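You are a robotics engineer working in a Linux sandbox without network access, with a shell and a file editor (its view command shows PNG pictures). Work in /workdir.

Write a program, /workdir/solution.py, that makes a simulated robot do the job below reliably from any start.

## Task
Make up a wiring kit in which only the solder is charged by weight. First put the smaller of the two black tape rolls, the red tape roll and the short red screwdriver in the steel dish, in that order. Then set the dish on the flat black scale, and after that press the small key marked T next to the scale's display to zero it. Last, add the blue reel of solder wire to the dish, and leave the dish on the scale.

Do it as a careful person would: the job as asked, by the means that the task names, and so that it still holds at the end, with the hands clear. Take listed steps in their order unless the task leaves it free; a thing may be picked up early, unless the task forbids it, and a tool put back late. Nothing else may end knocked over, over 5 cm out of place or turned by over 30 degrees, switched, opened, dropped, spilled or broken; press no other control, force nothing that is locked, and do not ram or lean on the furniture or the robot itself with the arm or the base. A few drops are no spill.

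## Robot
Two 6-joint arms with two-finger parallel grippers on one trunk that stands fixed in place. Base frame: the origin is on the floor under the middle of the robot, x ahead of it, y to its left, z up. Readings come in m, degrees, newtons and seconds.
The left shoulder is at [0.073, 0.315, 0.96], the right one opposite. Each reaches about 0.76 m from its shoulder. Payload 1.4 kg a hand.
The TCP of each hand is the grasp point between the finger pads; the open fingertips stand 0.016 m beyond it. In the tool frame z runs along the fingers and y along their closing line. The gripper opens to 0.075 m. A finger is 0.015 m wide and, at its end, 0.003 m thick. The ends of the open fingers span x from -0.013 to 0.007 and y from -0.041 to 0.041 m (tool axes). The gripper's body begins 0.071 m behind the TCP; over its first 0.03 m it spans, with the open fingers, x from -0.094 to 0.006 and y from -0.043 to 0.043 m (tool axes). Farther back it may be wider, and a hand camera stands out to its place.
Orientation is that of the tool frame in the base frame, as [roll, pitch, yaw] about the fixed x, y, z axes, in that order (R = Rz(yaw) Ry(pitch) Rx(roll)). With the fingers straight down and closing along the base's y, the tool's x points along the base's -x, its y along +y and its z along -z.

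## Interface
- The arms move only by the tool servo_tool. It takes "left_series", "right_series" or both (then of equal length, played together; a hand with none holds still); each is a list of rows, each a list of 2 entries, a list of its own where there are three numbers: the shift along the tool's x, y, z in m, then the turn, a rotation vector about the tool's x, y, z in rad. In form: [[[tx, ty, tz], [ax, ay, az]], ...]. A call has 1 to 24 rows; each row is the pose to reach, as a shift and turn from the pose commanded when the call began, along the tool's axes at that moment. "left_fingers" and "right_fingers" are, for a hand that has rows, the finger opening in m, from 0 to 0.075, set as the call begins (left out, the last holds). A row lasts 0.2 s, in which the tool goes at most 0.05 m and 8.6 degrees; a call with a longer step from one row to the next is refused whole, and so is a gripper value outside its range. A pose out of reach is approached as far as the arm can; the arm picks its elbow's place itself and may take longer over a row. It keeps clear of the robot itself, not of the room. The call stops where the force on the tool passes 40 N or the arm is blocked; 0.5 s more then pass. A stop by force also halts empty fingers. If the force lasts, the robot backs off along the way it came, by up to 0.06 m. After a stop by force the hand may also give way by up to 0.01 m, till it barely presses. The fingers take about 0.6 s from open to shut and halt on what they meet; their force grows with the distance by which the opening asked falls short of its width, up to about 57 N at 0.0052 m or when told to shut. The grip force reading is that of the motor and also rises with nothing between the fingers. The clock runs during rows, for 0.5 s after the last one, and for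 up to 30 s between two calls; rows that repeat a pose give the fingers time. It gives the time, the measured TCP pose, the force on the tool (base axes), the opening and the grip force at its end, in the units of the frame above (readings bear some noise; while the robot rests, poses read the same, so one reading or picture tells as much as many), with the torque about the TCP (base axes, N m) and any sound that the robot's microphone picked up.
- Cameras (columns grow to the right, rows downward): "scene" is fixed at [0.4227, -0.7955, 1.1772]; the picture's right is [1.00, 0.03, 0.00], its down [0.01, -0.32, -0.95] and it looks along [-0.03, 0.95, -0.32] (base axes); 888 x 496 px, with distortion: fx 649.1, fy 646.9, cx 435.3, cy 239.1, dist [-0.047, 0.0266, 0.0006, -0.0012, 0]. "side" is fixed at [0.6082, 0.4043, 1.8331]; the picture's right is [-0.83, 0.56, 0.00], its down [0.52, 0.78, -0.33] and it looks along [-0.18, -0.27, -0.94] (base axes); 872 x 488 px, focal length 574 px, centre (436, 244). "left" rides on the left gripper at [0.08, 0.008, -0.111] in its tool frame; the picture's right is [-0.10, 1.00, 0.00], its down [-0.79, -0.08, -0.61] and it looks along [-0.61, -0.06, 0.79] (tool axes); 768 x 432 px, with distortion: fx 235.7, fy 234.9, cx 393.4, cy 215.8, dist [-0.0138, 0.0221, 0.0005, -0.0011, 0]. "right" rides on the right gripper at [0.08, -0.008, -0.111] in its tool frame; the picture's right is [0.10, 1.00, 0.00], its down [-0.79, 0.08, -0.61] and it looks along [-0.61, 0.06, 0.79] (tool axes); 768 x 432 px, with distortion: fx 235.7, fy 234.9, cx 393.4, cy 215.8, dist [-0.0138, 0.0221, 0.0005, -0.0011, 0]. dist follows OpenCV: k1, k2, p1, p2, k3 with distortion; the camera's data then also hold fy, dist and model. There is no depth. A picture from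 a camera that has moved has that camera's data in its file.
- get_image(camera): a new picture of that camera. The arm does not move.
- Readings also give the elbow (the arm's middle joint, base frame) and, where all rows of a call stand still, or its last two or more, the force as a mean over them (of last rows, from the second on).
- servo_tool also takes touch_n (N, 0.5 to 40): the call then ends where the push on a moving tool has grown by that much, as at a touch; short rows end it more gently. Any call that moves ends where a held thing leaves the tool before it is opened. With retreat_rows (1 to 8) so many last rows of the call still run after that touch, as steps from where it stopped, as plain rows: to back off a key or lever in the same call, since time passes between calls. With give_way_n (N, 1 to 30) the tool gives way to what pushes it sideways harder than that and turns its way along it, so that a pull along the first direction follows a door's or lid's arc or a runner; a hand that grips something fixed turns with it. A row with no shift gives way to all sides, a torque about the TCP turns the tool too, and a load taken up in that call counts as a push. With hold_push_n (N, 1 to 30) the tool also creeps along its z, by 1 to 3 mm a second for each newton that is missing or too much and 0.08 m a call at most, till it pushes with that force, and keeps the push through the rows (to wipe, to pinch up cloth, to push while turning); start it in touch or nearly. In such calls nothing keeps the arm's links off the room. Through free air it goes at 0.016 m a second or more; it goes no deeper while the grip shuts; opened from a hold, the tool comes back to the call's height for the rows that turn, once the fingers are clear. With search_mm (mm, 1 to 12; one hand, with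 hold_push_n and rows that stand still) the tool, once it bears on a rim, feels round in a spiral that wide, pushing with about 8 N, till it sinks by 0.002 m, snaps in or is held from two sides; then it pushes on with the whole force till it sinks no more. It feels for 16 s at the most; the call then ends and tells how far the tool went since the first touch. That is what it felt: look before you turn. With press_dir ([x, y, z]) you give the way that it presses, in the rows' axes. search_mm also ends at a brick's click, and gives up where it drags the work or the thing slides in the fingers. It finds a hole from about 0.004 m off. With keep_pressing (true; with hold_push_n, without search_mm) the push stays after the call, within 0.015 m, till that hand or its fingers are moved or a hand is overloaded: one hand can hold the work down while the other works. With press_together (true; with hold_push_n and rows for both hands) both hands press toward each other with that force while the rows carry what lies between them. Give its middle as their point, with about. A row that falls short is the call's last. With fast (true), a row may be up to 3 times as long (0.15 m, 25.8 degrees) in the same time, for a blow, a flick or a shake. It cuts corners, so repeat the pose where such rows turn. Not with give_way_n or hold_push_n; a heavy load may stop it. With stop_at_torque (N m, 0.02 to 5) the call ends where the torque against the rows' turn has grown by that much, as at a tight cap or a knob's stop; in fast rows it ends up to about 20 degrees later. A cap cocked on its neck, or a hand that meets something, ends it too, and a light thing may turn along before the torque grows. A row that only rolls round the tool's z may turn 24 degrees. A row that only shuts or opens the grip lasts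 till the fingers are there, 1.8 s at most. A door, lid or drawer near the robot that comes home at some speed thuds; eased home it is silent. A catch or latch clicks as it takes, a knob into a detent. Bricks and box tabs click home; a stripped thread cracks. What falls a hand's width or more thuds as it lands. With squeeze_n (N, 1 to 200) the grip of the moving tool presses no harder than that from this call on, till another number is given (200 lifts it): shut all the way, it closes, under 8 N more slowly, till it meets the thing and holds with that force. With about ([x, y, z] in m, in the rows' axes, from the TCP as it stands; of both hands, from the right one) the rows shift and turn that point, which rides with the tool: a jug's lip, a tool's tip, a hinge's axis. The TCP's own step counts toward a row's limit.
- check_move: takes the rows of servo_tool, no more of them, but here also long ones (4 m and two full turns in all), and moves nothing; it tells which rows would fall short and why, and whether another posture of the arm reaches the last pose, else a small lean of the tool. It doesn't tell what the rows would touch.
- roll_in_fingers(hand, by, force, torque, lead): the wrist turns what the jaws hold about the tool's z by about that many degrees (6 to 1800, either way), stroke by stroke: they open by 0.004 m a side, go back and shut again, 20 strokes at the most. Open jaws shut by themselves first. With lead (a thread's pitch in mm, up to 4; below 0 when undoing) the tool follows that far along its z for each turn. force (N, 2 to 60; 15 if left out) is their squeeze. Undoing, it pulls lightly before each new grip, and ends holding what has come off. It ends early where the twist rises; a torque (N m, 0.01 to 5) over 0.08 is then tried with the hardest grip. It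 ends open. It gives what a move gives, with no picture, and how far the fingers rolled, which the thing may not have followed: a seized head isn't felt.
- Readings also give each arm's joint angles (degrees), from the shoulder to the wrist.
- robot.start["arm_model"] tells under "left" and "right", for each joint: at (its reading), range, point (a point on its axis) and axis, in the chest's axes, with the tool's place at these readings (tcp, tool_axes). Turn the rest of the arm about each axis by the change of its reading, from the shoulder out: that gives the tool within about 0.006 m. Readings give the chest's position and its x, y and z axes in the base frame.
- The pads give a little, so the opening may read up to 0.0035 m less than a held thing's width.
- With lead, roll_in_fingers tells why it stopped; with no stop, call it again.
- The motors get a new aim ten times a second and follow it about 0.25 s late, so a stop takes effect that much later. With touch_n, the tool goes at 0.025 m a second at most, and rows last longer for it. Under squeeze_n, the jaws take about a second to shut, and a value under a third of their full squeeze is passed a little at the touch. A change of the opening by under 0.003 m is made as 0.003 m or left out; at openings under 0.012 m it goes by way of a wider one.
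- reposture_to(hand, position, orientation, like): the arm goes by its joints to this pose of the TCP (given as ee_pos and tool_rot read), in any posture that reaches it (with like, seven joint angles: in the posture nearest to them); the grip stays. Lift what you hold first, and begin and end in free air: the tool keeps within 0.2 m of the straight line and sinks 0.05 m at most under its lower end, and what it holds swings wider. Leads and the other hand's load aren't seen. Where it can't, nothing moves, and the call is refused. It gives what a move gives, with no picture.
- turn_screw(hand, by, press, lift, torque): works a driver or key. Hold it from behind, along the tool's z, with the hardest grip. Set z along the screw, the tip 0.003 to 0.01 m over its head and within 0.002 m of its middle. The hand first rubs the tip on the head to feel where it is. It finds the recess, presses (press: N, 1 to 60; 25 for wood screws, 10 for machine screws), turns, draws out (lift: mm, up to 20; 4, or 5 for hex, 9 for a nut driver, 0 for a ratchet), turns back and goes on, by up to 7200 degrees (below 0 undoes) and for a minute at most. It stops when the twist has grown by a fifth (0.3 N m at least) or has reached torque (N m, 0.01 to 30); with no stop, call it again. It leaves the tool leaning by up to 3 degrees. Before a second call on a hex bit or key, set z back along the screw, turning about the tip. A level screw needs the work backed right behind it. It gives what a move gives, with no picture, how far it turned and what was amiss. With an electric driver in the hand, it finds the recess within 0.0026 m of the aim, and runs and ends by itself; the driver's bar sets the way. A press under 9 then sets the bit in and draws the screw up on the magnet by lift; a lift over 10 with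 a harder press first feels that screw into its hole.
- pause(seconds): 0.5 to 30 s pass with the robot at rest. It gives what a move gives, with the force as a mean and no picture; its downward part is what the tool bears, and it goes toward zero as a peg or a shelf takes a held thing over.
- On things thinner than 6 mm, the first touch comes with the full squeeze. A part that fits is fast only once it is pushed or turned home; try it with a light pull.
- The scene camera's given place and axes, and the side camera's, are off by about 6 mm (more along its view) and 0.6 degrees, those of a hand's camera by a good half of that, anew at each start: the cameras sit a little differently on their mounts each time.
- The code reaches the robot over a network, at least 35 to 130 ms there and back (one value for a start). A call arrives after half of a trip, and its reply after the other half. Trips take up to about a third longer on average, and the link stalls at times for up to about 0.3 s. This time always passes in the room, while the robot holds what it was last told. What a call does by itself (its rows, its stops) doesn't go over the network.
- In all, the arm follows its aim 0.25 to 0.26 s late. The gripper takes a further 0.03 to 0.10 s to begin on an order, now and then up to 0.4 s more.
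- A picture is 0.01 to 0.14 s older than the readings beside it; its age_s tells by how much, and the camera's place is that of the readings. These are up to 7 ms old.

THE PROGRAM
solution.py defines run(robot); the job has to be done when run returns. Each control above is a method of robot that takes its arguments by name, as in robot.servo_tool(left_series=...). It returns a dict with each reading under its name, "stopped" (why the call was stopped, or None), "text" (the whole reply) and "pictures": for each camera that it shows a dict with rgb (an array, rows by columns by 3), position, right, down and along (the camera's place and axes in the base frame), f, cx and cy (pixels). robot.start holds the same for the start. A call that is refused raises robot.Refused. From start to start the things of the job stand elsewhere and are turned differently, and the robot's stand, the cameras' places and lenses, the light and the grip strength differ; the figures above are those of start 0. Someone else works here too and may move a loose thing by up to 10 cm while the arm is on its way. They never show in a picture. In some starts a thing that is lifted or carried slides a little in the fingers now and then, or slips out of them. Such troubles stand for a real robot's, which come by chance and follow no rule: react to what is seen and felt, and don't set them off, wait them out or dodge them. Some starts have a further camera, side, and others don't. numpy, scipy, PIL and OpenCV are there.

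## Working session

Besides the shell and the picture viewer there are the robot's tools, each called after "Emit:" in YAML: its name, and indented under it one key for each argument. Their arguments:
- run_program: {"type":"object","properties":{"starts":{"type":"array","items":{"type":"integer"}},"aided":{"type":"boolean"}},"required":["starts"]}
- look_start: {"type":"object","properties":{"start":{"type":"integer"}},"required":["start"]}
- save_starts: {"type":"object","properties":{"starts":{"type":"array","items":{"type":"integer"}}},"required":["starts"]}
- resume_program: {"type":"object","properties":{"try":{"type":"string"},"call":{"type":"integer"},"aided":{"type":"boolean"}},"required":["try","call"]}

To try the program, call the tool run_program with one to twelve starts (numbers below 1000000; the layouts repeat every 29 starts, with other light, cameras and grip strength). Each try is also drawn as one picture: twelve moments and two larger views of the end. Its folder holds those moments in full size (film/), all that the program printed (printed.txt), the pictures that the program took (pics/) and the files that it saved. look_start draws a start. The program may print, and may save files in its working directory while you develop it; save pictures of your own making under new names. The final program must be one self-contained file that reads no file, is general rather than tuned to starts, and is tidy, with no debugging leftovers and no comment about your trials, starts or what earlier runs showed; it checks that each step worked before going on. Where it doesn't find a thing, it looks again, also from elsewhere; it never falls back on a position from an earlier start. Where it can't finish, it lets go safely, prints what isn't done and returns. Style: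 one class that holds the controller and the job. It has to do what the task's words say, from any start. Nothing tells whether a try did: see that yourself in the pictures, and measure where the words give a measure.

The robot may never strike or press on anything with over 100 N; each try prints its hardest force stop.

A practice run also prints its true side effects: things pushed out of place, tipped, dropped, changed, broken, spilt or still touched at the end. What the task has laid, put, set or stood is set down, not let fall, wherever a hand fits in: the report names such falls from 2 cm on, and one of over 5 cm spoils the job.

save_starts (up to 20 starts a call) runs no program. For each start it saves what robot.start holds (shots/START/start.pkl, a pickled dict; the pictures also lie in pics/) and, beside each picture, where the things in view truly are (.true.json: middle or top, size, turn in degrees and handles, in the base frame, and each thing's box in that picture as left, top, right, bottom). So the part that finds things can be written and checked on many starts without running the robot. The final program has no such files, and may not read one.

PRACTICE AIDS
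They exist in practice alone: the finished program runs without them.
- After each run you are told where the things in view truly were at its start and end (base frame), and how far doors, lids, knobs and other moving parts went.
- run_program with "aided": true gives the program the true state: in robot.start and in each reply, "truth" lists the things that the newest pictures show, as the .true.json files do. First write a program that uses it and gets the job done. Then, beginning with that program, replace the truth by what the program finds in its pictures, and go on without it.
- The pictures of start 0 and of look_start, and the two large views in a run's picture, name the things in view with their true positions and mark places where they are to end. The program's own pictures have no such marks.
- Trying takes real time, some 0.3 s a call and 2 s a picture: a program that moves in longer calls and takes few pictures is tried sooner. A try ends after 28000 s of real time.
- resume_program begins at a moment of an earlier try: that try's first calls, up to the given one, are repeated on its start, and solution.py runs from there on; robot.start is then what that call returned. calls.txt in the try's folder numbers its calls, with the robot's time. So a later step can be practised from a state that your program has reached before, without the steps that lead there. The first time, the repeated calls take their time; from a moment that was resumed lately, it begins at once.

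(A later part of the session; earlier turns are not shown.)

```bash
cd /workdir && cat src/f_motion.py src/g_plan.py
```

```text
class WiringKit:
    """The controller and the job."""

    def __init__(self, robot):
        self.robot, self.reply = robot, robot.start
        chest = make_pose(np.transpose(self.reply["chest axes"]), self.reply["chest position"])
        self.arms = {}
        for hand in SIDES:
            arm = self.arms[hand] = read_arm(self.reply["arm_model"][hand], chest)
            arm.command = self.reading(hand)
            arm.mount = np.linalg.inv(arm.command) @ camera_pose(self.reply["pictures"][hand])
            arm.errors, arm.residual = np.zeros(18), np.zeros(6)
        self.bench, self.clutter, self.landmarks = NOMINAL_BENCH, None, None
        self.poses, self.missing, self.hidden, self.outward = {}, set(THINGS), set(), None
        self.active, self.target, self.held, self.zeroed = None, None, None, False
        self.failed, self.mishaps = [], 0

    # ---------------------------------------------------------------- motion

    def reading(self, hand):
        rotation = Rotation.from_euler("xyz", self.reply[hand + "_tool_rot"], degrees=True)
        return make_pose(rotation.as_matrix(), self.reply[hand + "_ee_pos"])

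    def angles(self, hand):
        return np.radians(self.reply[hand + "_joint angles"])[JOINTS]

    def gap(self, hand):
        return self.reply[hand + "_finger_gap"]

    def tool(self, hand):
        """Where the tool truly is."""
        arm = self.arms[hand]
        return nudged(true_tool(arm, self.angles(hand), self.reading(hand), arm.errors), arm.residual)

    def holds(self, hand):
        return self.held is not None and self.held.hand == hand

    def above(self, hand, poses, height):
        """The poses so much higher: straight up with a load, else along the fingers' faces."""
        across = poses[..., :3, 1] * (not self.holds(hand))
        way = UP - across * across[..., 2:]
        return shifted(poses, height * way / way[..., 2:])

    def command_for(self, hand, poses):
        """What the arm must be told so that the tool, with what it holds, truly comes to these poses."""
        arm = self.arms[hand]
        poses = nudged(poses, -arm.residual)
        angles = inverse(arm, poses)[0]
        errors = joint_errors(arm, angles, arm.errors) + (load_sag(arm, angles, self.held) if self.holds(hand) else 0)
        return forward(arm, angles - errors)[0] @ np.linalg.inv(forward(arm, angles)[0]) @ poses

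    def send(self, hand, rows, **options):
        """One call of the servo. Returns what went amiss, if anything did."""
        arm, self.active = self.arms[hand], hand
        steps = difference(rows, arm.command).reshape(-1, 2, 3) @ arm.command[:3, :3]
        self.reply = self.robot.servo_tool(**{hand + "_series": steps.tolist()}, **options)
        if self.reply["stopped"]:
            arm.command = self.reading(hand)
            return self.reply["stopped"]
        if "out of reach" in self.reply["text"]:
            arm.command = self.command_for(hand, self.tool(hand))
            return f"the {hand} arm fell short"
        arm.command = rows[-1]
        return None

    def servo(self, hand, commands, speed):
        """Lead the commanded pose through these poses, easing in and out."""
        arm = self.arms[hand]
        corners = np.concatenate([[arm.command], commands])
        legs = difference(corners[1:], corners[:-1])
        marks = np.r_[0, np.cumsum(np.maximum(norm(legs[:, :3], axis=1), 0.35 * norm(legs[:, 3:], axis=1)) + 1e-9)]
        count = int(1.25 * marks[-1] / (0.2 * speed)) + 1
        time = np.arange(1, count + 1) / count
        place = np.interp(marks[-1] * (time - 0.25 * np.sin(2 * np.pi * time) / (2 * np.pi)), marks, range(len(marks)))
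        leg = np.minimum(place.astype(int), len(legs) - 1)
        rows = nudged(corners[leg], legs[leg] * (place - leg)[:, None])
        margins = inverse(arm, np.r_[[arm.command], rows])[1]
        if margins.min() < min(margins[0], 0.5) - 0.1:
            self.fail(commands[-1], f"the way is out of the {hand} arm's reach")
        for batch in np.array_split(rows, -(-count // 24)):
            trouble = self.send(hand, batch)
            if trouble:
                self.fail(commands[-1], trouble)

    def fingers(self, hand, opening):
        """Set the opening. Closing jaws can end the call early; the gap tells how it went."""
        self.send(hand, self.arms[hand].command[None], **{hand + "_fingers": float(np.clip(opening, 0, OPEN))})

    def settle(self, hand, goal, tolerance=0.0015, push=FIRM):
        """Make up for the soft joints till the tool is at the goal or bears lightly on something. Returns the rest."""
        arm = self.arms[hand]
        for _ in range(7):
            error = difference(goal, self.tool(hand))
            lag = difference(arm.command, self.command_for(hand, self.tool(hand)))[:3]
            if np.abs(error * [1, 1, 1, 0.06, 0.06, 0.06]).max() < tolerance or lag @ unit(error[:3]) > push:
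                break
            self.servo(hand, [nudged(arm.command, error)], 0.05)
        return difference(goal, self.tool(hand))[:3]

    def arc(self, hand, start, end):
        """Poses on the way from start to end when all joints turn evenly, which never leads out of reach."""
        first, last = inverse(self.arms[hand], np.array([start, end]))[0]
        return forward(self.arms[hand], np.linspace(first, last, WAYPOINTS))[0]

    def level_way(self, hand, start, end):
        """Poses on the straight way from start to end that keep a load level while the wrist rolls evenly."""
        shares = np.linspace(0, 1, WAYPOINTS)
        places = np.linspace(start[:3, 3], end[:3, 3], WAYPOINTS)
        azimuth = bearing(places - self.arms[hand].points[0])
        rolls = wrapped(bearing(np.array([start, end])[:, :3, 1]) - 90 - azimuth[[0, -1]])
        headings = azimuth + np.interp(shares, [0, 1], rolls)
        first, last = level_pose([0, 0, 0], -headings[[0, -1]]) @ [start, end]
        return make_pose((level_pose([0, 0, 0], headings) @ blend(first, last, shares[:, None]))[:, :3, :3], places)

    def swing(self, hand, goal):
        """Go straight to a pose above all clutter."""
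        self.servo(hand, self.command_for(hand, self.arc(hand, self.tool(hand), goal)[1:]), 0.18)

    def park(self, hand):
        """Bring a hand out of the way, round the things on the bench once these are known."""
        parked = tool_pose(PARKED[hand][:3], *PARKED[hand][3:])
        if norm(self.tool(hand)[:3, 3] - parked[:3, 3]) > 0.07:
            move = self.swing if self.clutter is None else self.travel
            move(hand, parked)

    # ----------------------------------------------------------- calibration

    def picture(self, hand):
        """A picture from the hand's camera, with its pose as far as it is known."""
        arm = self.arms[hand]
        shot = self.robot.get_image(camera=hand)["pictures"][hand]
        lens = np.array([[shot["f"], 0, shot["cx"]], [0, shot.get("fy", shot["f"]), shot["cy"]], [0, 0, 1]])
        view = Record(hand=hand, rgb=np.asarray(shot["rgb"], np.uint8), lens=lens, mount=arm.mount,
                      dist=np.array(shot.get("dist", [0] * 5), float), angles=self.angles(hand),
                      reading=camera_pose(shot) @ np.linalg.inv(arm.mount))
        view.pose = true_camera(arm, view, arm.errors)
        view.clear = clear_part(view, nudged(arm.mount, arm.errors[12:]), gripper_parts(self.gap(hand)) + self.load(hand))
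        arm.view = view
        return view

    def survey(self, variant):
        """Picture the bench from both hands; each variant does so from other places."""
        views = []
        for hand in SIDES:
            self.park(hand)
        for hand, arm in self.arms.items():
            for place in SURVEY[hand] + variant * np.array([-0.025, 0, 0, 15, 0, 0]):
                self.swing(hand, tool_pose(place[:3], *place[3:]))
                views.append(self.picture(hand))
            self.park(hand)
            arm.tips = find_fingertips([view for view in views if view.hand == hand])
        return views

    def model_misfit(self, views, errors):
        """How badly these arm errors explain the cameras' poses and the fingertips, in units of the spreads."""
        misfits, extras = [], []
        for (hand, arm), own in zip(self.arms.items(), errors.reshape(2, -1)):
            mine = [view for view in views if view.hand == hand]
            stack = Record(mount=arm.mount, angles=np.array([view.angles for view in mine]),
                           reading=np.array([view.reading for view in mine]))
            misfits.append(difference(np.array([view.pose for view in mine]), true_camera(arm, stack, own)) / POSE_SPREAD)
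            extras += [own / ERROR_SPREAD, ray_misfit(nudged(arm.mount, own[12:]), arm.tips, FINGERTIPS)[0] / 1.5]
        return np.concatenate([part.ravel() for part in misfits + extras])

    def calibrate(self, views):
        """Fit the cameras' poses, the landmarks that they share and the errors of both arms together."""
        features = [find_features(view, self.bench) for view in views]
        picture, landmark = link_features(features)
        used = landmark >= 0
        picture, landmark = picture[used], landmark[used]
        rays, places, looks = (np.concatenate([getattr(found, key) for found in features])[used]
                               for key in ("rays", "places", "looks"))
        count, size = landmark.max() + 1, 6 * len(views)
        points, errors = np.zeros((count, 3)), np.zeros(36)
        points[landmark] = places
        for turn in range(36):
            poses = np.array([view.pose for view in views])
            misfit, by_camera, by_point = ray_misfit(poses[picture], rays, points[landmark])
            weight = (1 + (norm(misfit, axis=1) / max(1.4, 40 * 0.8 ** turn)) ** 2)[:, None, None] ** -0.5
            by_camera, by_point, weighted = by_camera * weight, by_point * weight, (misfit * weight[:, 0]).ravel()
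            firmness = np.tile((10 + 1e5 * 0.6 ** turn) * np.eye(3), (count, 1, 1))
            np.add.at(firmness, landmark, np.swapaxes(by_point, 1, 2) @ by_point)
            give = block_matrix(np.linalg.inv(firmness), np.arange(count), count)
            by_camera = block_matrix(by_camera, picture, len(views) + 6)
            by_point = block_matrix(by_point, landmark, count)
            coupling, pull = by_camera.T @ by_point, by_point.T @ weighted
            model, by_error = slopes(lambda trial: self.model_misfit(views, trial), errors)
            by_model = np.c_[np.eye(len(model), size) / np.tile(POSE_SPREAD, len(views)), by_error]
            normal = (by_camera.T @ by_camera - coupling @ give @ coupling.T).toarray() + by_model.T @ by_model
            step = -np.linalg.solve(normal, by_camera.T @ weighted - coupling @ (give @ pull) + by_model.T @ model)
            points -= (give @ (pull + coupling.T @ step)).reshape(-1, 3)
            errors += step[size:]
            for view, pose in zip(views, nudged(poses, step[:size].reshape(-1, 6))):
                view.pose = pose
        for arm, own in zip(self.arms.values(), errors.reshape(2, -1)):
            arm.errors = own
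        for view in views:
            view.clear = clear_part(view, nudged(view.mount, self.arms[view.hand].errors[12:]), gripper_parts(OPEN))
        fits = norm(misfit, axis=1) < 2.5
        fits &= np.bincount(landmark[fits], minlength=count)[landmark] >= 3
        self.landmarks = Record(points=points[landmark[fits]], looks=looks[fits])
        self.bench = np.percentile(self.landmarks.points[:, 2], 8)       # most of them lie on things

    def look(self, hand):
        """A picture whose pose is fixed by the landmarks in it; this also corrects the arm's model here."""
        arm, view = self.arms[hand], self.picture(hand)
        expected = view.pose
        found, marks = find_features(view, self.bench), self.landmarks
        towards = unit(marks.points - expected[:3, 3]) @ expected[:3, :3]
        likeness = (found.looks @ marks.looks.T) * (found.rays @ towards.T > np.cos(0.06))
        alike = likeness.max(1) > 0.9
        rays, points = found.rays[alike], marks.points[likeness.argmax(1)[alike]]
        for turn in range(15):
            misfit, by_camera, _ = ray_misfit(view.pose, rays, points)
            weight = 0.5 / (1 + (norm(misfit, axis=1) / max(2.5, 20 * 0.75 ** turn)) ** 2)[:, None, None]
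            rows = np.r_[(by_camera * weight).reshape(-1, 6), np.diag(0.5 / POSE_SPREAD)]
            misfits = np.r_[(misfit * weight[:, 0]).ravel(), difference(view.pose, expected) * 0.5 / POSE_SPREAD]
            view.pose = nudged(view.pose, -np.linalg.lstsq(rows, misfits, rcond=None)[0])
        to_tool = np.linalg.inv(nudged(arm.mount, arm.errors[12:]))
        arm.residual = difference(view.pose @ to_tool, expected @ to_tool)
        view.support = int((norm(misfit, axis=1) < 3).sum())
        add_channels(view, self.bench)
        return view

    # -------------------------------------------------------------- planning

    def contents(self):
        """The things that lie in the dish."""
        loose = [name for name in KIT + ["reel"] if not (self.held and self.held.name == name)]
        return [name for name in loose if norm((self.poses[name] - self.poses["dish"])[:2, 3]) < DISH_RIM - 0.01]

    def dish_on_scale(self):
        middle = (np.linalg.inv(self.poses["scale"]) @ self.poses["dish"])[:3, 3] - SCALE_MIDDLE
        return (np.abs(middle[:2]) < 0.035).all()

    def load(self, hand):
        """A list with the points of what this hand holds, in the tool frame."""
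        return [transform(self.held.pose, THINGS[self.held.name].solid)] if self.holds(hand) else []

    def outline(self, hand, gap):
        return np.concatenate([gripper_outline(gap)] + [points[::7] for points in self.load(hand)])

    def obstacles(self, *ignored):
        """The clutter and the things of the job, as far as they are at rest."""
        if self.held:
            ignored += (self.held.name, *(self.contents() if self.held.name == "dish" else []))
        solids = [transform(pose, THINGS[name].solid) for name, pose in self.poses.items() if name not in ignored]
        fence = fence_behind(self.poses["scale"], self.outward)
        return KDTree(np.concatenate([self.clutter, fence] + solids), compact_nodes=False, balanced_tree=False)

    def strain(self, hand, poses):
        """A cost for poses near the joints' limits or with the elbow nearly straight; it soars out of reach."""
        angles, margin = inverse(self.arms[hand], poses)
        stretch = np.maximum(50 - np.degrees(angles[..., 2]), 0) / 10
        return stretch ** 2 + np.maximum(1 - margin / 12, 0) ** 2 * 3 + np.maximum(3 - margin, 0) * 5

    def goal_costs(self, hand, goals, gap, *ignored):
        """How awkward each goal is for the hand to come down to."""
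        costs = np.maximum(self.strain(hand, goals), self.strain(hand, self.above(hand, goals, HOVER)))
        for failed in self.failed:
            costs += 3 * np.exp(-(norm(difference(goals, failed) * [20, 20, 20, 2, 2, 2], axis=1)) ** 2)
        near = costs < costs.min() + 30
        outline = self.outline(hand, gap)
        margins = np.where(outline[:, 2] < -0.06, 0.035, 0.018)         # wider for the gripper's body and camera
        costs[near] += crowding(goals[near], outline, self.obstacles(*ignored), self.bench, margins).sum(1)
        return np.where(near, costs, np.inf)

    def travel(self, hand, goal):
        """Go up, across and down to the goal: an empty hand above the clutter, a load no higher than it must."""
        arm, start, loaded = self.arms[hand], self.tool(hand), self.holds(hand)
        way = (self.level_way if loaded and self.held.name == "dish" else self.arc)(hand, start, goal)
        line = np.r_[[start] * 3, way[:-1], [goal] * 4]
        raised = np.r_[0.25, 0.5, 0.75, np.ones(WAYPOINTS), 2 / 3, 1 / 3, 0][:, None]
        lowest = min(start[2, 3], goal[2, 3])
        rise, pull = lattice(np.arange(0, 0.15, 0.015), [0, 0.03, 0.07]).T[:, :, None, None]
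        inward = unit((arm.points[0] - line[:, :3, 3]) * [1, 1, 0])
        paths = shifted(line, raised * (np.maximum(lowest + rise - line[:, 2:3, 3], 0) * UP + pull * inward))
        margin, detour = (0.04, 15) if loaded else (0.055, 8)
        costs = self.strain(hand, paths).max(1) + detour * (rise + pull).ravel()
        closeness = crowding(paths, self.outline(hand, self.gap(hand)), self.obstacles(), self.bench, margin)
        costs += (2.5 * closeness.max(2) + closeness.sum(2) / 10).sum(1)
        if not loaded:                                          # thin cords stand up among the clutter, unmapped
            sweeps = norm(np.diff(paths[..., :2, 3], axis=1), axis=2)
            costs += 200 * (sweeps * np.maximum(self.bench + 0.16 - paths[:, 1:, 2, 3], 0)).sum(1)
        self.servo(hand, self.command_for(hand, paths[costs.argmin()]), 0.08 if loaded else 0.15)

    def viewpoint(self, hand, target, radius, earlier):
        """A free pose from which the hand's camera sees the target well, from another side than the earlier views."""
        arm, tool = self.arms[hand], self.tool(hand)
        spread = np.linspace(-0.14, 0.14, 8)
        places = lattice(target[0] + spread, target[1] + spread, self.bench + np.array([0.14, 0.18]))[:, None]
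        turns = bearing(target - arm.points[0]) + np.arange(-90, 91, 30)
        if self.holds(hand):
            turns = level_pose([0, 0, 0], turns - bearing(tool[:3, 1]) + 90) @ tool
        else:
            turns = tool_pose([0, 0, 0], *lattice(turns, [0, 15, 30], [-25, 0, 25]).T)
        poses = make_pose(turns[:, :3, :3], places).reshape(-1, 4, 4)
        camera = Record(pose=arm.mount, lens=arm.view.lens, dist=arm.view.dist, rgb=arm.view.rgb)
        clear = clear_part(camera, arm.mount, gripper_parts(self.gap(hand)) + self.load(hand))
        seen = sample(clear, project(camera, transform(np.linalg.inv(poses), target + ring(radius + 0.01, 12)))).mean(1)
        offsets = (poses @ arm.mount)[:, :3, 3] - target
        costs = -4 * seen ** 3 * np.sqrt(view_worth(offsets))
        costs += 0.3 * norm(difference(poses, tool) * [3, 3, 3, 1, 1, 1], axis=1)
        for view in earlier:
            costs += 8 * np.maximum(0.55 - norm(unit(offsets) - unit(view.pose[:3, 3] - target), axis=1), 0)
        costs += self.strain(hand, poses)
        best = np.argsort(costs)[:800]
        poses, obstacles = poses[best], self.obstacles()
        costs = costs[best] + crowding(poses, self.outline(hand, self.gap(hand)), obstacles, self.bench, 0.04).sum(1)
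        sight = target + offsets[best, None] * np.linspace(0.3, 0.8, 12)[:, None]
        costs += 2 * np.isfinite(obstacles.query(sight, distance_upper_bound=0.012)[0]).any(1)
        return poses[costs.argmin()]

    def nearest_hand(self, point):
        return min(SIDES, key=lambda hand: norm(self.arms[hand].points[0] - point))

    def plan_grasp(self, name):
        """Hand, pose and opening to take a thing from its sides, with the fingertips just over what it lies on."""
        thing, pose = THINGS[name], self.poses[name]
        hand, opening = self.nearest_hand(self.poses["dish"][:3, 3]), min(2 * thing.radius + 0.02, OPEN)
        if thing.turns == 1:
            angles = lattice(np.arange(0, 360, 10), np.arange(0, 45, 8), [0])
        else:
            angles = lattice(bearing(pose[:3, 0]) + np.array([-5, 0, 5, 180]), np.arange(0, 58, 3), np.arange(-12, 13, 6))
        turns = tool_pose([0, 0, 0], *angles.T)
        tips = transform(turns, lattice([FINGER[0][1], FINGER_BACK], [-opening / 2, opening / 2], [FINGER[0][0]]) - PAD)[..., 2].min(1)
        middle = pose[:3, 3] + (0.004 * pose[:3, 0] if thing.turns > 1 else 0)
        clearance = 0.007 if name == "red tape" else 0.004      # a cord lies against this roll
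        grasps = shifted(turns, middle + np.outer(clearance - thing.height - tips, UP) - turns[:, :3, :3] @ PAD)
        costs = self.goal_costs(hand, grasps, opening, name) + (angles[:, 1] / 30) ** 2 + (angles[:, 2] / 12) ** 2
        if name == "reel":
            wire = transform(np.linalg.inv(grasps) @ pose, WIRE)
            room = np.maximum(thing.radius - np.abs(wire[..., 1]), wire[..., 0] - FINGER_BACK).min(1)
            costs += (np.maximum(0.02 - room, 0) / 0.005) ** 2
        return hand, grasps[costs.argmin()], opening

    def pinches(self, dish):
        """Poses with the dish's wall between the fingers: a row for each place on the rim, a column for each grip."""
        around, side, lean = np.moveaxis(lattice(np.arange(0, 360, 15), [-1, 1], np.arange(0, 31, 10)).reshape(24, -1, 3), -1, 0)
        depth = 0.019 - 0.006 * np.sin(np.radians(lean[..., None]))
        wall = (np.interp(depth, [0, DISH_DEPTH], [DISH_RIM, DISH_FLOOR]) - 0.003) * direction(around) - depth * UP
        turns = tool_pose([0, 0, 0], around + 90 * side, lean, -DISH_FLARE * side)
        return dish @ shifted(turns, wall - turns[..., :3, :3] @ PAD)

    def plan_pinch(self):
        """Hand, pose and opening to take the dish by its wall such that it can be set on the scale as well."""
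        opening, plans = 0.03, []
        here, there = self.pinches(self.poses["dish"]), self.pinches(self.seats_on_scale()[0, 0])
        for hand in SIDES:
            take, leave = (self.goal_costs(hand, poses.reshape(-1, 4, 4), opening, "dish").reshape(poses.shape[:2])
                           + self.strain(hand, shifted(poses, 0.08 * UP)) / 3 for poses in (here, there))
            costs = take + leave.min(0)
            plans.append((costs.min(), hand, here.reshape(-1, 4, 4)[costs.argmin()], opening))
        return min(plans, key=lambda plan: plan[0])[1:]

    def seats_on_scale(self):
        """Poses for the dish on the scale, a little away from display and key: a row for each spot, a column for each turn."""
        spots = SCALE_MIDDLE + patch([0, -0.012], [0.015, 0.005, 0.025]) + THINGS["dish"].height * UP
        seats = level_pose(transform(self.poses["scale"], spots)[:, None], np.arange(0, 360, 10))
        return seats @ make_pose(self.poses["dish"][:3, :3], [0, 0, 0])

    def seats_in_dish(self, name):
        """Poses for a thing in the dish: the rolls side by side at its far wall, the screwdriver on them, the reel beside."""
        thing, dish = THINGS[name], self.poses["dish"]
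        black, red = self.poses["black tape"][:3, 3], self.poses["red tape"][:3, 3]
        if name == "screwdriver":
            turns = bearing(black - red) + np.array([0, -8, 8])
            rest = 0.003 * unit(red - black)
            return np.r_[level_pose(red + rest + 0.013 * UP, turns), level_pose(black + 0.013 * UP, turns + 180)]
        spots = patch(*[np.arange(-0.045, 0.046, 0.001)] * 2)
        room = DISH_FLOOR - norm(spots, axis=1) + 0.009 * (name == "reel")      # the sloping wall guides it in
        spots = transform(dish, spots + (thing.height - DISH_DEPTH) * UP)
        for other in self.contents():
            solid = transform(self.poses[other], THINGS[other].solid)
            room = np.minimum(room, cdist(spots[:, :2], solid[:, :2]).min(1))
        if name in ROLL_SIDES:
            wish = direction(bearing(dish[:3, 3]) + self.outward * ROLL_SIDES[name])
            room = np.minimum(room, thing.radius + 0.003) + 0.2 * spots @ wish
        return level_pose(spots[room.argmax()], np.arange(0, 360, 10))

    def plan_release(self, seats, *ignored):
        """Hand, pose and opening to leave the held thing at one of these poses."""
        hand = self.held.hand
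        goals, opening = seats.reshape(-1, 4, 4) @ np.linalg.inv(self.held.pose), self.gap(hand) + 0.012
        costs = self.goal_costs(hand, goals, opening, *ignored) + 0.5 * norm(difference(goals, self.tool(hand))[:, 3:], axis=1)
        return hand, goals[costs.argmin()], opening

    def plan_press(self):
        """Hand, pose and opening to set the shut fingers' tips on the key."""
        key = transform(self.poses["scale"], KEY[None])[0]
        hand, angles = self.nearest_hand(key), lattice(np.arange(0, 360, 15), [0, 8, 16, 24], [-16, -8, 0, 8, 16])
        turns = tool_pose([0, 0, 0], *angles.T)
        goals = shifted(turns, key - turns[:, :3, :3] @ [0.001, 0, FINGER[0][0]])
        costs = self.goal_costs(hand, goals, 0, "scale") + (norm(angles[:, 1:], axis=1) / 15) ** 2
        costs += crowding(goals, gripper_outline(0), self.obstacles("scale"), 0, 0.04).sum(1) / 4
        return hand, goals[costs.argmin()], 0
```

```bash
cd /workdir && cat src/h_job.py; cat build.py; cat exp/e2.py
```

```text
    # --------------------------------------------------------------- finding

    def seek(self):
        """Survey the bench, each time from new places, till all missing things are seen. Returns the views."""
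        if self.held:
            self.put_back()
        views = []
        for variant in range(3):
            views = sorted(views + self.survey(variant), key=lambda view: view.hand)
            if self.landmarks is None:
                self.calibrate(views)
            for view in views:
                add_channels(view, self.bench)
            for name in sorted(self.missing):
                pose, score = search(THINGS[name], views, region(*WORKSPACE, self.levels(name)[:2]))
                leniency = 0 if name in self.poses else 0.05 * variant      # at first, each must be on the bench
                if score > THINGS[name].sure - leniency:
                    self.poses[name] = pose
                    self.missing.remove(name)
            if not self.missing:
                return views
        if self.clutter is None or not self.missing <= set(self.contents()):
            raise LookupError("nowhere to be seen: " + ", ".join(sorted(self.missing)))
        print("Not on the bench, so taken to lie covered or upset in the dish:", ", ".join(sorted(self.missing)))
        self.hidden |= self.missing
        self.missing.clear()
        return views

    def take_stock(self):
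        """Find the things of the job and map the rest."""
        views = self.seek()
        for name, tilt in (("dish", 0.02), ("scale", 0)):
            self.poses[name] = refine(THINGS[name].cues, self.poses[name], views, [0.001, 0.001, 0.002, tilt, tilt, 0])[0]
        self.outward = np.sign(self.poses["scale"][1, 3] - self.poses["dish"][1, 3])
        self.clutter = find_clutter(views, self.bench)
        for name, pose in self.poses.items():
            distance = KDTree(transform(pose, THINGS[name].solid)[:, :2]).query(self.clutter[:, :2])[0]
            self.clutter = self.clutter[(distance > 0.007) | (self.clutter[:, 2] > pose[2, 3] + 0.04)]

    def levels(self, name):
        """Heights at which a thing's origin may be: on the bench, or on one or two flat things."""
        return self.bench + THINGS[name].height + np.array([0, 0.016, 0.033])

    def note_pose(self, name, pose):
        """Remember where a thing is; what it carries goes with it."""
        motion = pose @ np.linalg.inv(self.poses[name])
        carries = name == "dish" or name == "scale" and self.dish_on_scale()
        for each in {name, "dish", *self.contents()} if carries else {name}:
            self.poses[each] = motion @ self.poses[each]

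    def confirm(self, name, view):
        """Whether this view shows the thing where it is thought to be; small shifts are taken over."""
        if name == "scale" and self.held:                       # the dish hides all but an edge or two
            return refine(SCALE_OUTLINE, self.poses[name], [view], [0.003, 0.003, 0, 0, 0, 0])[1] > 0.35
        pose, score = refine(THINGS[name].cues, self.poses[name], [view], [0.002, 0.002, 0, 0, 0, 0])
        needed = 0.5 if self.held else {"screwdriver": 0.3, "dish": 0.45}.get(name, 0.5)      # seen at a flat angle
        if score < needed or norm(pose[:3, 3] - self.poses[name][:3, 3]) > 0.006:
            return False
        self.note_pose(name, blend(self.poses[name], pose, 0.7))
        return True

    def find(self, hand, name):
        """Look for a thing around its last known place from several sides, ever wider. Returns the views."""
        thing, before = THINGS[name], self.poses[name]
        views, middle, levels = [], before[:3, 3], self.levels(name)
        levels = np.r_[before[2, 3], levels[np.abs(levels - before[2, 3]) > 0.006]]
        for count in range(5):
            self.travel(hand, self.viewpoint(hand, middle, thing.radius, views))
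            views.append(self.look(hand))
            reach = 0.13 + 0.04 * count
            pose, score = search(thing, views, region(before[:2, 3] - reach, before[:2, 3] + reach, levels))
            if score > thing.sure:
                if count:
                    self.note_pose(name, make_pose(before[:3, :3], pose[:3, 3]) if name == "dish" else pose)
                    return views
                middle = pose[:3, 3]
        self.missing.add(name)
        raise RuntimeError(f"the {name} is not to be seen")

    def inspect_dish(self, hand):
        """Find the dish anew, and in it all that it should hold."""
        views = self.find(hand, "dish")
        for name in self.contents():
            thing = THINGS[name]
            pose, score = refine(thing.cues, self.poses[name], views, [0.003, 0.003, 0, 0, 0, 0.1 * (thing.turns > 1)])
            if score < 0.45:
                places = region([-DISH_FLOOR] * 2, [DISH_FLOOR] * 2, thing.height - DISH_DEPTH + np.array([0, 0.014]))
                places = places[norm(places[:, :2], axis=1) < DISH_FLOOR - thing.radius + 0.01]
                elsewhere = search(thing, views, transform(self.poses["dish"], places))
                pose, score = elsewhere if elsewhere[1] > 0.5 else (pose, score)
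            if score > thing.faint:
                self.poses[name] = pose
                self.missing.discard(name)
            elif name not in self.hidden:
                self.missing.add(name)
        if self.missing:
            raise RuntimeError("not to be seen in the dish: " + ", ".join(sorted(self.missing)))

    # -------------------------------------------------------------- handling

    def fail(self, goal, reason):
        """Give up this goal; later plans keep away from it."""
        self.failed.append(goal)
        raise RuntimeError(reason)

    def approach(self, name, plan):
        """Hover over the planned goal at a thing, make sure the thing is still there, and plan anew if it is not."""
        self.target, trusted = name, False
        for _ in range(TRIES):
            hand, goal, opening = plan()
            before, hover = self.poses[name], self.above(hand, goal, HOVER)
            for other in SIDES:
                if other != hand:
                    self.park(other)
            self.travel(hand, hover)
            if not self.held:
                self.fingers(hand, opening)
            if norm(self.settle(hand, hover, 0.003)) > 0.02:
                self.fail(goal, f"the hand is held back on its way to the {name}")
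            if self.confirm(name, self.look(hand)) or trusted:
                return hand, self.poses[name] @ np.linalg.inv(before) @ goal, opening
            self.find(hand, name)
            trusted = norm(self.poses[name][:3, 3] - before[:3, 3]) < 0.006
        raise RuntimeError(f"the {name} does not stay in its place")

    def lower(self, hand, goal, push):
        """Come down on the goal in short steps. Returns how far above it the tool was held up."""
        for height in (0.028, 0.012):
            self.settle(hand, self.above(hand, goal, height), 0.002, push)
        return -self.settle(hand, goal, push=push)[2]

    def rise(self, hand):
        """Take up the weight of what the hand holds, then go up."""
        way = np.array([self.above(hand, self.tool(hand), height) for height in (0, HOVER + 0.005)])
        self.servo(hand, self.command_for(hand, way), 0.04)

    def pick(self, name, plan):
        """Take a thing and lift it, unless it is in the hand already."""
        if self.held:
            if self.held.name == name:
                return
            self.put_back()
        hand, goal, opening = self.approach(name, plan)
        self.zeroed &= name == "reel" or "reel" in self.contents()
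        if self.lower(hand, goal, FIRM) > 0.007:
            self.fail(goal, f"the fingers meet something on the way to the {name}")
        width = 0.009 if name == "dish" else 2 * THINGS[name].radius
        for gap in (width + 0.003, width - 0.001, 0):
            self.fingers(hand, gap)
        if not max(width - 0.008, 0.0015) < self.gap(hand) < width + 0.0005:
            self.fingers(hand, opening)
            self.fail(goal, f"the fingers do not hold the {name} as they should")
        grip = np.linalg.inv(self.tool(hand)) @ self.poses[name]
        grip[1, 3] *= name == "dish"
        self.held = Record(name=name, hand=hand, pose=grip, weight=THINGS[name].weight, troubled=False)
        self.rise(hand)
        self.check_grip()

    def check_grip(self):
        if self.gap(self.held.hand) < 0.0015:
            raise RuntimeError(f"the {self.held.name} has slipped out")

    def set_down(self, hand, goal, opening, allowance):
        """Lower the held thing till it rests, at most so far above the goal; let it take its weight and leave it."""
        self.check_grip()
        name = self.held.name
        if self.lower(hand, shifted(goal, -0.002 * UP), FIRM if name == "dish" else GENTLE) > allowance:
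            self.fail(goal, f"the {name} meets something on its way down")
        self.note_pose(name, goal @ self.held.pose)
        self.held = None
        self.servo(hand, [self.command_for(hand, self.tool(hand))], 0.03)
        self.fingers(hand, opening)
        self.rise(hand)
        self.fingers(hand, OPEN)

    def put_back(self):
        """Set the held thing down where it was taken."""
        hand, goal, opening = self.plan_release(self.poses[self.held.name])
        self.travel(hand, shifted(goal, HOVER * UP))
        self.set_down(hand, goal, opening, np.inf)

    def recover(self):
        """After a mishap: get the hand clear, and look again for what it has lost or was heading for."""
        hand, name = self.active, self.target
        if self.held and self.gap(hand) < 0.0015:
            name = self.held.name
            below = (self.tool(hand) @ self.held.pose)[:3, 3] - self.poses[name][:3, 3]
            self.note_pose(name, shifted(self.poses[name], below * [1, 1, 0]))
            self.held = None
        if not self.held and self.gap(hand) > 0.0015:
            self.fingers(hand, self.gap(hand) + 0.01)
        if self.tool(hand)[2, 3] < self.bench + 0.1:
            self.rise(hand)
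        if not self.held:
            self.fingers(hand, OPEN)
        elif self.held.troubled and self.held.name != "dish":
            name = self.held.name
            self.put_back()
        else:
            self.held.troubled = True
        if name == "dish" and name not in self.missing:
            self.inspect_dish(hand)
        elif name not in self.missing:
            self.find(hand, name)

    # --------------------------------------------------------------- the job

    def put_in_dish(self, name):
        self.pick(name, lambda: self.plan_grasp(name))
        hand, goal, opening = self.approach("dish", lambda: self.plan_release(self.seats_in_dish(name)))
        self.set_down(hand, goal, opening, 0.024)
        self.inspect_dish(hand)

    def move_dish(self):
        self.pick("dish", self.plan_pinch)
        hand, goal, _ = self.approach("scale", lambda: self.plan_release(self.seats_on_scale(), "scale"))
        self.set_down(hand, goal, 0.03, 0.05)
        self.target = "dish"
        self.inspect_dish(hand)
        if not self.dish_on_scale():
            raise RuntimeError("the dish does not stand on the scale")

    def zero_scale(self):
        hand, goal, _ = self.approach("scale", self.plan_press)
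        self.lower(hand, shifted(goal, 0.004 * UP), FIRM)
        self.settle(hand, shifted(goal, -0.008 * UP))
        self.rise(hand)
        self.fingers(hand, OPEN)
        views = []
        while not self.zeroed:
            if len(views) == 3:
                self.fail(goal, "the display does not show zero")
            self.travel(hand, self.viewpoint(hand, self.poses["scale"][:3, 3], 0.03, views))
            views.append(self.look(hand))
            self.zeroed = shows_zero(self.poses["scale"], views[-1])

    def undone(self):
        """The steps that are still to do, in their order."""
        inside = [] if self.clutter is None else self.contents()
        steps = {"find the " + ", ".join(sorted(self.missing)): self.seek} if self.missing else {}
        steps |= {f"put the {name} in the dish": partial(self.put_in_dish, name) for name in KIT if name not in inside}
        if self.clutter is None or not self.dish_on_scale():
            steps["set the dish on the scale"] = self.move_dish
        if not self.zeroed:
            steps["zero the scale"] = self.zero_scale
        if "reel" not in inside:
            steps["add the solder reel to the dish"] = partial(self.put_in_dish, "reel")
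        return steps

    def attempt(self, action):
        """Whether an action ran through; if not, say why."""
        try:
            action()
        except (RuntimeError, LookupError, self.robot.Refused) as mishap:
            print("Mishap:", mishap)
            self.mishaps += MISHAPS if isinstance(mishap, LookupError) else 1
            return False
        return True

    def work(self):
        if self.attempt(self.take_stock):
            while self.undone() and self.mishaps < MISHAPS:
                if not self.attempt(next(iter(self.undone().values()))):
                    self.attempt(self.recover)
            if self.held:
                self.attempt(self.put_back)
            for hand in SIDES:
                self.attempt(partial(self.park, hand))
        print("Not done: " + "; ".join(self.undone()) if self.undone() else "The wiring kit is made up.")


def run(robot):
    WiringKit(robot).work()
"""build.py [experiment.py]: solution.py = parts (+ recorder and experiment)"""
import sys, glob
src=''.join(open(f).read() for f in sorted(glob.glob('/workdir/src/*.py')))
open('/workdir/core.py','w').write(src)
if len(sys.argv)>1:
    if sys.argv[1]=='-': sys.exit()
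    src+='\n\nimport sys; sys.path.insert(0,"/workdir/tools")\nfrom hook import Recorder\n'+open(sys.argv[1]).read()
open('/workdir/solution.py','w').write(src)
from tracer import traced
def run(robot):
    traced(globals(),robot,Recorder,lambda k:k.work())
```

```bash
cd /workdir && cat exp/e3.py; cat tools/tracer.py; cat tools/hook.py; cat tools/dry.py; cat tools/dry.sh; cat tools/seat.py; cat tools/ed.py
```

```text
import pickle
def run(robot):
    L=pickle.load(open('/workdir/runs/023_start75/log.pkl','rb')); h='left'
    k=WiringKit(Record(start=L[0][2])); arm=k.arms[h]; cmd=arm.command
    for i,(n,kw,r) in enumerate(L[:248]):
        if n=='servo_tool' and h+'_series' in kw:
            R=np.array(kw[h+'_series']); P=cmd@make_pose(Rotation.from_rotvec(R[:,1]).as_matrix(),R[:,0])
            if i==247: break
            k.reply=r; cmd=k.reading(h) if r['stopped'] else P[-1]
    k.robot,k.reply,arm.command=robot,robot.start,cmd
    def show(tag,c,t0,p0):
        e=difference(c,k.reading(h)); q=np.degrees(inverse(arm,np.array([c,k.reading(h)]))[0])
        print(tag,f'{k.reply["time_s"]-t0:.1f}s lag {norm(e[:3])*1e3:.0f} {np.degrees(norm(e[3:])):.1f} dz {(k.reading(h)[2,3]-p0[2,3])*1e3:.0f} z {k.reading(h)[2,3]:.3f}',(q[0]-q[1]).round(1).tolist(),'BLK' if k.reply['stopped'] else '')
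    def repost(c):
        t0,p0=k.reply['time_s'],k.reading(h)
        try:
            k.reply=robot.reposture_to(hand=h,position=c[:3,3].tolist(),orientation=Rotation.from_matrix(c[:3,:3]).as_euler('xyz',degrees=True).tolist(),like=k.reply[h+'_joint angles'])
            arm.command=c; show('repost',c,t0,p0); print('   ',k.reply['text'].splitlines()[-1][:150])
        except robot.Refused as e: print('refused',e)
    def go(tag,rows):
        t0,p0=k.reply['time_s'],k.reading(h); tr=k.send(h,np.array(rows)); show(tag,rows[-1],t0,p0)
        if tr: repost(rows[-1])
    show('before',cmd,0,k.reading(h)); print('step',(difference(P,cmd)*[1e3,1e3,1e3,57,57,57]).round(1).tolist())
    go('same',P); go('still',[arm.command])
    for d,n in((.012,2),(.012,2),(-.012,2),(-.012,2),(-.006,1),(-.006,1),(-.012,2)):
        go(f'{d} n{n}',[shifted(arm.command,d*(i+1)/n*UP) for i in range(n)])
# development only: logs the steps of the job
import numpy as np, pickle, time, sys, traceback
def install(K,R,G):
    """wrap methods of class K with logging to recorder R; G: globals of the solution"""
    looks=[]; depth=[0]
    def fp(p):
        z=p[:3,2]; h=G['bearing'](p[:3,1])-90
        return f'({p[0,3]:.4f},{p[1,3]:.4f},{p[2,3]:.4f} h{G["wrapped"](h):.0f} lean{np.degrees(np.arcsin(np.clip(z@G["direction"](h),-1,1))):.0f} tilt{-np.degrees(np.arcsin(np.clip(z@G["direction"](h+90),-1,1))):.0f})'
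    def f(a):
        if isinstance(a,np.ndarray):
            if a.shape==(4,4): return fp(a) if a[2,2]<0 else f'[{a[0,3]:.4f},{a[1,3]:.4f},{a[2,3]:.4f} y{G["bearing"](a[:3,0]):.0f} t{np.degrees(a[0,2]):.0f},{np.degrees(a[1,2]):.0f}]'
            return str((a*1000).round(1)) if a.size<=6 else f'<{a.shape}>'
        if isinstance(a,(tuple,)): return ' '.join(f(x) for x in a)
        if isinstance(a,list): return f'<{len(a)}>'
        if isinstance(a,(float,np.floating)): return f'{a:.4f}'
        if isinstance(a,(str,bool,int,np.bool_)): return str(a)
        return ''
    def wrap(name,extra=None,before=False):
        if not hasattr(K,name): return
        g=getattr(K,name)
        def w(s,*a,**k):
            if before: R.note(' '*depth[0]+'>'+name,f(a))
            depth[0]+=1; n=len(R.log)
            try: r=g(s,*a,**k)
            except RuntimeError as e:
                R.note(' '*depth[0]+name,'RAISED',e); raise
            finally: depth[0]-=1
            if not before or extra: R.note(' '*depth[0]+name,f(a),'->',f(r),extra(s,a,r,len(R.log)-n) if extra else '')
            return r
        setattr(K,name,w)
    def lag(s,a,r,n):
        h=a[0]; return f'n={n} lag={f(G["difference"](s.arms[h].command,s.reading(h))[:3])} F={s.reply[h+"_contact_force"]}'
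    def look(s,a,r,n):
        d={k:v for k,v in vars(r).items() if k not in('rgb','channels','clear')}
        d.update(call=len(R.log)-1,gap=s.gap(a[0]),load=s.load(a[0]),held=s.held,poses=dict(s.poses),truth=dict(R.truth),errors=s.arms[a[0]].errors,tool=s.tool(a[0]),bench=s.bench,index=sum(1 for x in R.log if x[0]=='get_image'))
        if s.held: d['held']=G['Record'](**vars(s.held))
        looks.append(d); return f'#{len(looks)-1} s{r.support} q3={np.degrees(r.angles[2]):.0f} res={(s.arms[a[0]].residual*[1e3,1e3,1e3,57,57,57]).round(1)}'
    def stock(s,a,r,n):
        for n,p in s.poses.items(): R.note('  ',n,f(p))
        pickle.dump(dict(poses=s.poses,clutter=s.clutter,bench=s.bench,landmarks=s.landmarks,errors={h:s.arms[h].errors for h in s.arms},outward=s.outward),open('stock.pkl','wb'))
        return f'bench {s.bench:.4f}'
    for n in 'put_in_dish move_dish zero_scale pick set_down approach recover put_back inspect_dish'.split(): wrap(n,before=True)
    for n in 'plan_grasp plan_pinch plan_release plan_press lower confirm'.split(): wrap(n)
    wrap('travel',lambda s,a,r,n:f'n={n} off={f(G["difference"](s.tool(a[0]),a[1])[:3])}')
    wrap('settle',lag); wrap('look',look); wrap('take_stock',stock); wrap('fingers',lambda s,a,r,n:f'gap {s.gap(a[0])} {s.reply[a[0]+"_gripper_force"]}')
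    wrap('find',lambda s,a,r,n:f(s.poses[a[1]]),True); wrap('measure_grip',lambda s,a,r,n:f(s.tool(s.held.hand)@s.held.pose) if s.held else 'lost')
    names={id(t.cues):n for n,t in G['THINGS'].items()}
    inside=[0]
    def wrapf(name):
        g=G[name]
        def w(*a):
            inside[0]+=1; r=g(*a); inside[0]-=1
            if not inside[0]:
                cues=a[0].cues if name=='search' else a[0]
                R.note(' '*depth[0]+name,names.get(id(cues),'?'),f(r[0]),f'{r[1]:.2f}',(f'shift {f(r[0][:3,3]-a[1][:3,3])}' if name=='refine' else f'views {len(a[1])}'))
            return r
        G[name]=w
    wrapf('search'); wrapf('refine'); G['print']=lambda *a:(print(*a),R.note('PRINT',*a))
    return looks
def traced(G,robot,Recorder,body):
    R=Recorder(robot); K=G['WiringKit']; looks=install(K,R,G)
    try: body(K(R))
    except Exception: R.note(traceback.format_exc()); print(traceback.format_exc()[-300:])
    finally: R.save(); pickle.dump(looks,open('looks.pkl','wb'))
# development only: records every call of the robot
import pickle, time, numpy as np
class Recorder:
    def __init__(s,robot):
        s._r=robot; s.Refused=robot.Refused; s.start=robot.start; s.log=[('start',{},robot.start)]; s.truth={}
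        s._see(robot.start); s.out=open('log.txt','w'); s.t0=time.time()
    def _see(s,r):
        for t in r.get('truth') or []:
            n=t['name']
            if n=='insulating tape': n='black tape' if t['size'][0]<0.05 else 'red tape'
            s.truth[n]=dict(t,call=len(s.log)-1)
    def note(s,*a): print(f'[{len(s.log)-1} {time.time()-s.t0:.0f}s]',*a,file=s.out,flush=True)
    def __getattr__(s,name):
        f=getattr(s._r,name)
        def g(**k):
            r=f(**k); s.log.append((name,k,r)); s._see(r); return r
        return g
    def save(s):
        L=[]
        for n,k,r in s.log:
            r=dict(r); r['pictures']={c:{a:b for a,b in p.items() if a!='rgb'} for c,p in (r.get('pictures') or {}).items()}; L.append((n,k,r))
        pickle.dump(L,open('log.pkl','wb'))
def load(run):
    import cv2
    L=pickle.load(open(run+'/log.pkl','rb'))
    import glob
    F={c:sorted(glob.glob(f'{run}/pics/*_{c}.png'),key=lambda f:int(f.split('/')[-1].split('_')[0])) for c in ('left','right','side','scene')}
    for i,(n,k,r) in enumerate(L):
        for c,p in r['pictures'].items():
            if F[c]: p['rgb']=cv2.imread(F[c].pop(0))[...,::-1].copy()
    return L
class Replay:
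    class Refused(Exception): pass
    class End(BaseException): pass
    def __init__(s,run,stop=None):
        s.L=load(run); s.start=s.L[0][2]; s.i=0; s.stop=stop or len(s.L)-1; s.truth={}; s.log=[0]; s._see(s.start)
    _see=Recorder._see
    def note(s,*a): print(f'[{s.i}]',*a)
    def __getattr__(s,name):
        if name.startswith('_'): raise AttributeError(name)
        def g(**k):
            if s.i>=s.stop: raise Replay.End
            s.i+=1; s.log.append(0); n,_,r=s.L[s.i]; assert n==name,(s.i,n,name); s._see(r); return r
        return g
import sys; sys.path[:0]=['/workdir/tools']
from dev import *; import tracer
run=sys.argv[1]
R,k0,V=calibrated(run)
D=Dry(R.start); D.log=[]; D.truth={}; t0=time.time(); D.note=lambda *a: print(f'{time.time()-t0:.0f}s',*a) if 'settle' not in a[0] and 'fingers' not in a[0] else 0
K=WiringKit; core.STIFFNESS=1e9
def look(s,h):
    a=s.arms[h]; a.view=V[0]; return Record(pose=s.tool(h)@a.mount,support=0,angles=s.angles(h))
K.look=look; K.confirm=lambda *a:True; K.grips=lambda *a:True
def fingers(s,h,o): D.r[h+'_finger_gap']=o or D.r[h+'_finger_gap']-.001; D.r[h+'_gripper_force']=0; s.reply=D.r
K.fingers=fingers
op=K.pick
def pick(s,n,p): op(s,n,p); fingers(s,s.held.hand,2*THINGS[n].radius*(n!='dish'))

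def find(s,h,n):
    W=[]
    for i in range(2): s.travel(h,s.viewpoint(h,s.poses[n][:3,3],THINGS[n].radius,W)); W.append(s.look(h))
K.find=find
K.survey=lambda s,v:V; K.inspect_dish=lambda s,h:s.find(h,'dish'); core.shows_zero=lambda *a:True
def cal(s,v):
    s.landmarks=k0.landmarks; s.bench=k0.bench
    for h in SIDES: s.park(h); s.arms[h].view=V[0]
K.calibrate=cal
F=os.path.abspath(run+'/found3.pkl'); memo=pickle.load(open(F,'rb')) if os.path.exists(F) else {}; osr=core.search
def srch(t,*a):
    n=[k for k in THINGS if THINGS[k] is t][0]
    if n not in memo: memo[n]=osr(t,*a); pickle.dump(memo,open(F,'wb'))
    return memo[n]
core.search=srch
os.chdir('/tmp'); tracer.install(K,D,vars(core))
k=K(D); k.work()
pickle.dump(D.path,open('/tmp/path.pkl','wb'))
python3 /tmp/dry.py runs/$1 2>&1 | grep  'plan\|REACH\|PRINT\|Err\|look' | sed 's/ \+/ /g; s/res=.*//; s/0\.\([0-9]\{3\}\)[0-9]/.\1/g'| cut -c1-150 | awk '/look/{printf " %s",$7; next}{printf "\n%s",$0}'
import sys; sys.path[:0]=['/workdir/tools']
from dev import *
# the screwdriver's seat just before the dish is taken: bulb relative to the red roll (along, across), heights
for d in sorted(sum((glob.glob(f'/workdir/runs/{a}*/looks.pkl') for a in sys.argv[1:]),[])):
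    run=d.split('/')[-2]; Ls=pickle.load(open(d,'rb'))
    j=[i for i,v in enumerate(Ls) if v['held'] and v['held'].name=='screwdriver']
    if not j or len(Ls)<j[-1]+3: continue
    def st(T):
        s=T['short screwdriver']; r=np.array(T['red tape']['centre']); b=np.array(T['black tape']['centre']); D=np.array(T['steel parts dish']['centre'])
        ax=unit((b-r)*[1,1,0]); c=np.array(s['centre'])-r
        return f"mid {c@ax*1e3:3.0f},{np.cross(UP,ax)@c*1e3:3.0f} z{(s['centre'][2]-D[2])*1e3:+.0f} t{s['tilt']} size {np.round(np.array(s['size'])*1e3).astype(int).tolist()} rolls {norm(b-r)*1e3:.0f}"
    g=Ls[j[-1]]; z=g['held'].pose[:3,0]; 
    lo=[l for l in open(d[:-9]+'log.txt') if ' lower ' in l and int(l[1:].split()[0])>g['call']][0].split()[-1]
    print(run,f'held {float(lo)*1e3:.0f} gap {g["gap"]}',st(Ls[j[-1]+1]['truth']),'| end',st(Ls[-1]['truth'])[:22])
def sub(p,*pairs):
    s=open(p).read()
    for a,b in pairs:
        assert s.count(a)==1,(p,a,s.count(a))
        s=s.replace(a,b)
    open(p,'w').write(s)
def between(p,a,b,new):
    s=open(p).read(); i=s.index(a); j=s.index(b,i); open(p,'w').write(s[:i]+new+s[j:])
```

```bash
cd /workdir && python3 tools/seat.py 023; ls; ls runs 2>/dev/null | tail -20; df -h /workdir | tail -1
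```

```text
023_start75 held 8 gap 0.0242 mid  39,  0 z+20 t85 size [27, 27, 94] rolls 57 | end mid  27,-36 z+5 t95 si
023_start76 held 4 gap 0.0244 mid  35, -1 z+20 t85 size [27, 27, 94] rolls 53 | end mid  28, -3 z+20 t92 s
023_start80 held 5 gap 0.0255 mid  28,  0 z+20 t90 size [27, 27, 94] rolls 55 | end mid  28, -0 z+20 t92 s
023_start81 held 5 gap 0.0242 mid  33,  5 z+20 t86 size [27, 27, 94] rolls 51 | end mid  28,  5 z+20 t92 s
023_start82 held 5 gap 0.0245 mid  28, -4 z+20 t90 size [27, 27, 94] rolls 53 | end mid  28, -2 z+20 t92 s
023_start86 held 7 gap 0.0238 mid  42,  2 z+20 t85 size [27, 27, 94] rolls 59 | end mid  54,-37 z+4 t86 si
023_start87 held 7 gap 0.0238 mid  38,  1 z+20 t85 size [27, 27, 94] rolls 57 | end mid  51,-43 z+3 t83 si
build.py
core.py
events.pkl
exp
pics
runs
shots
solution.py
src
start0
tools
view
019_start74
019_start84
020_start71
021_start71
022_start71
022_start74
022_start78
022_start79
022_start80
022_start85
022_start86
023_start75
023_start76
023_start80
023_start81
023_start82
023_start86
023_start87
024_start75
025_start75
/dev/vda        252G  4.3G   77G   6% /
```

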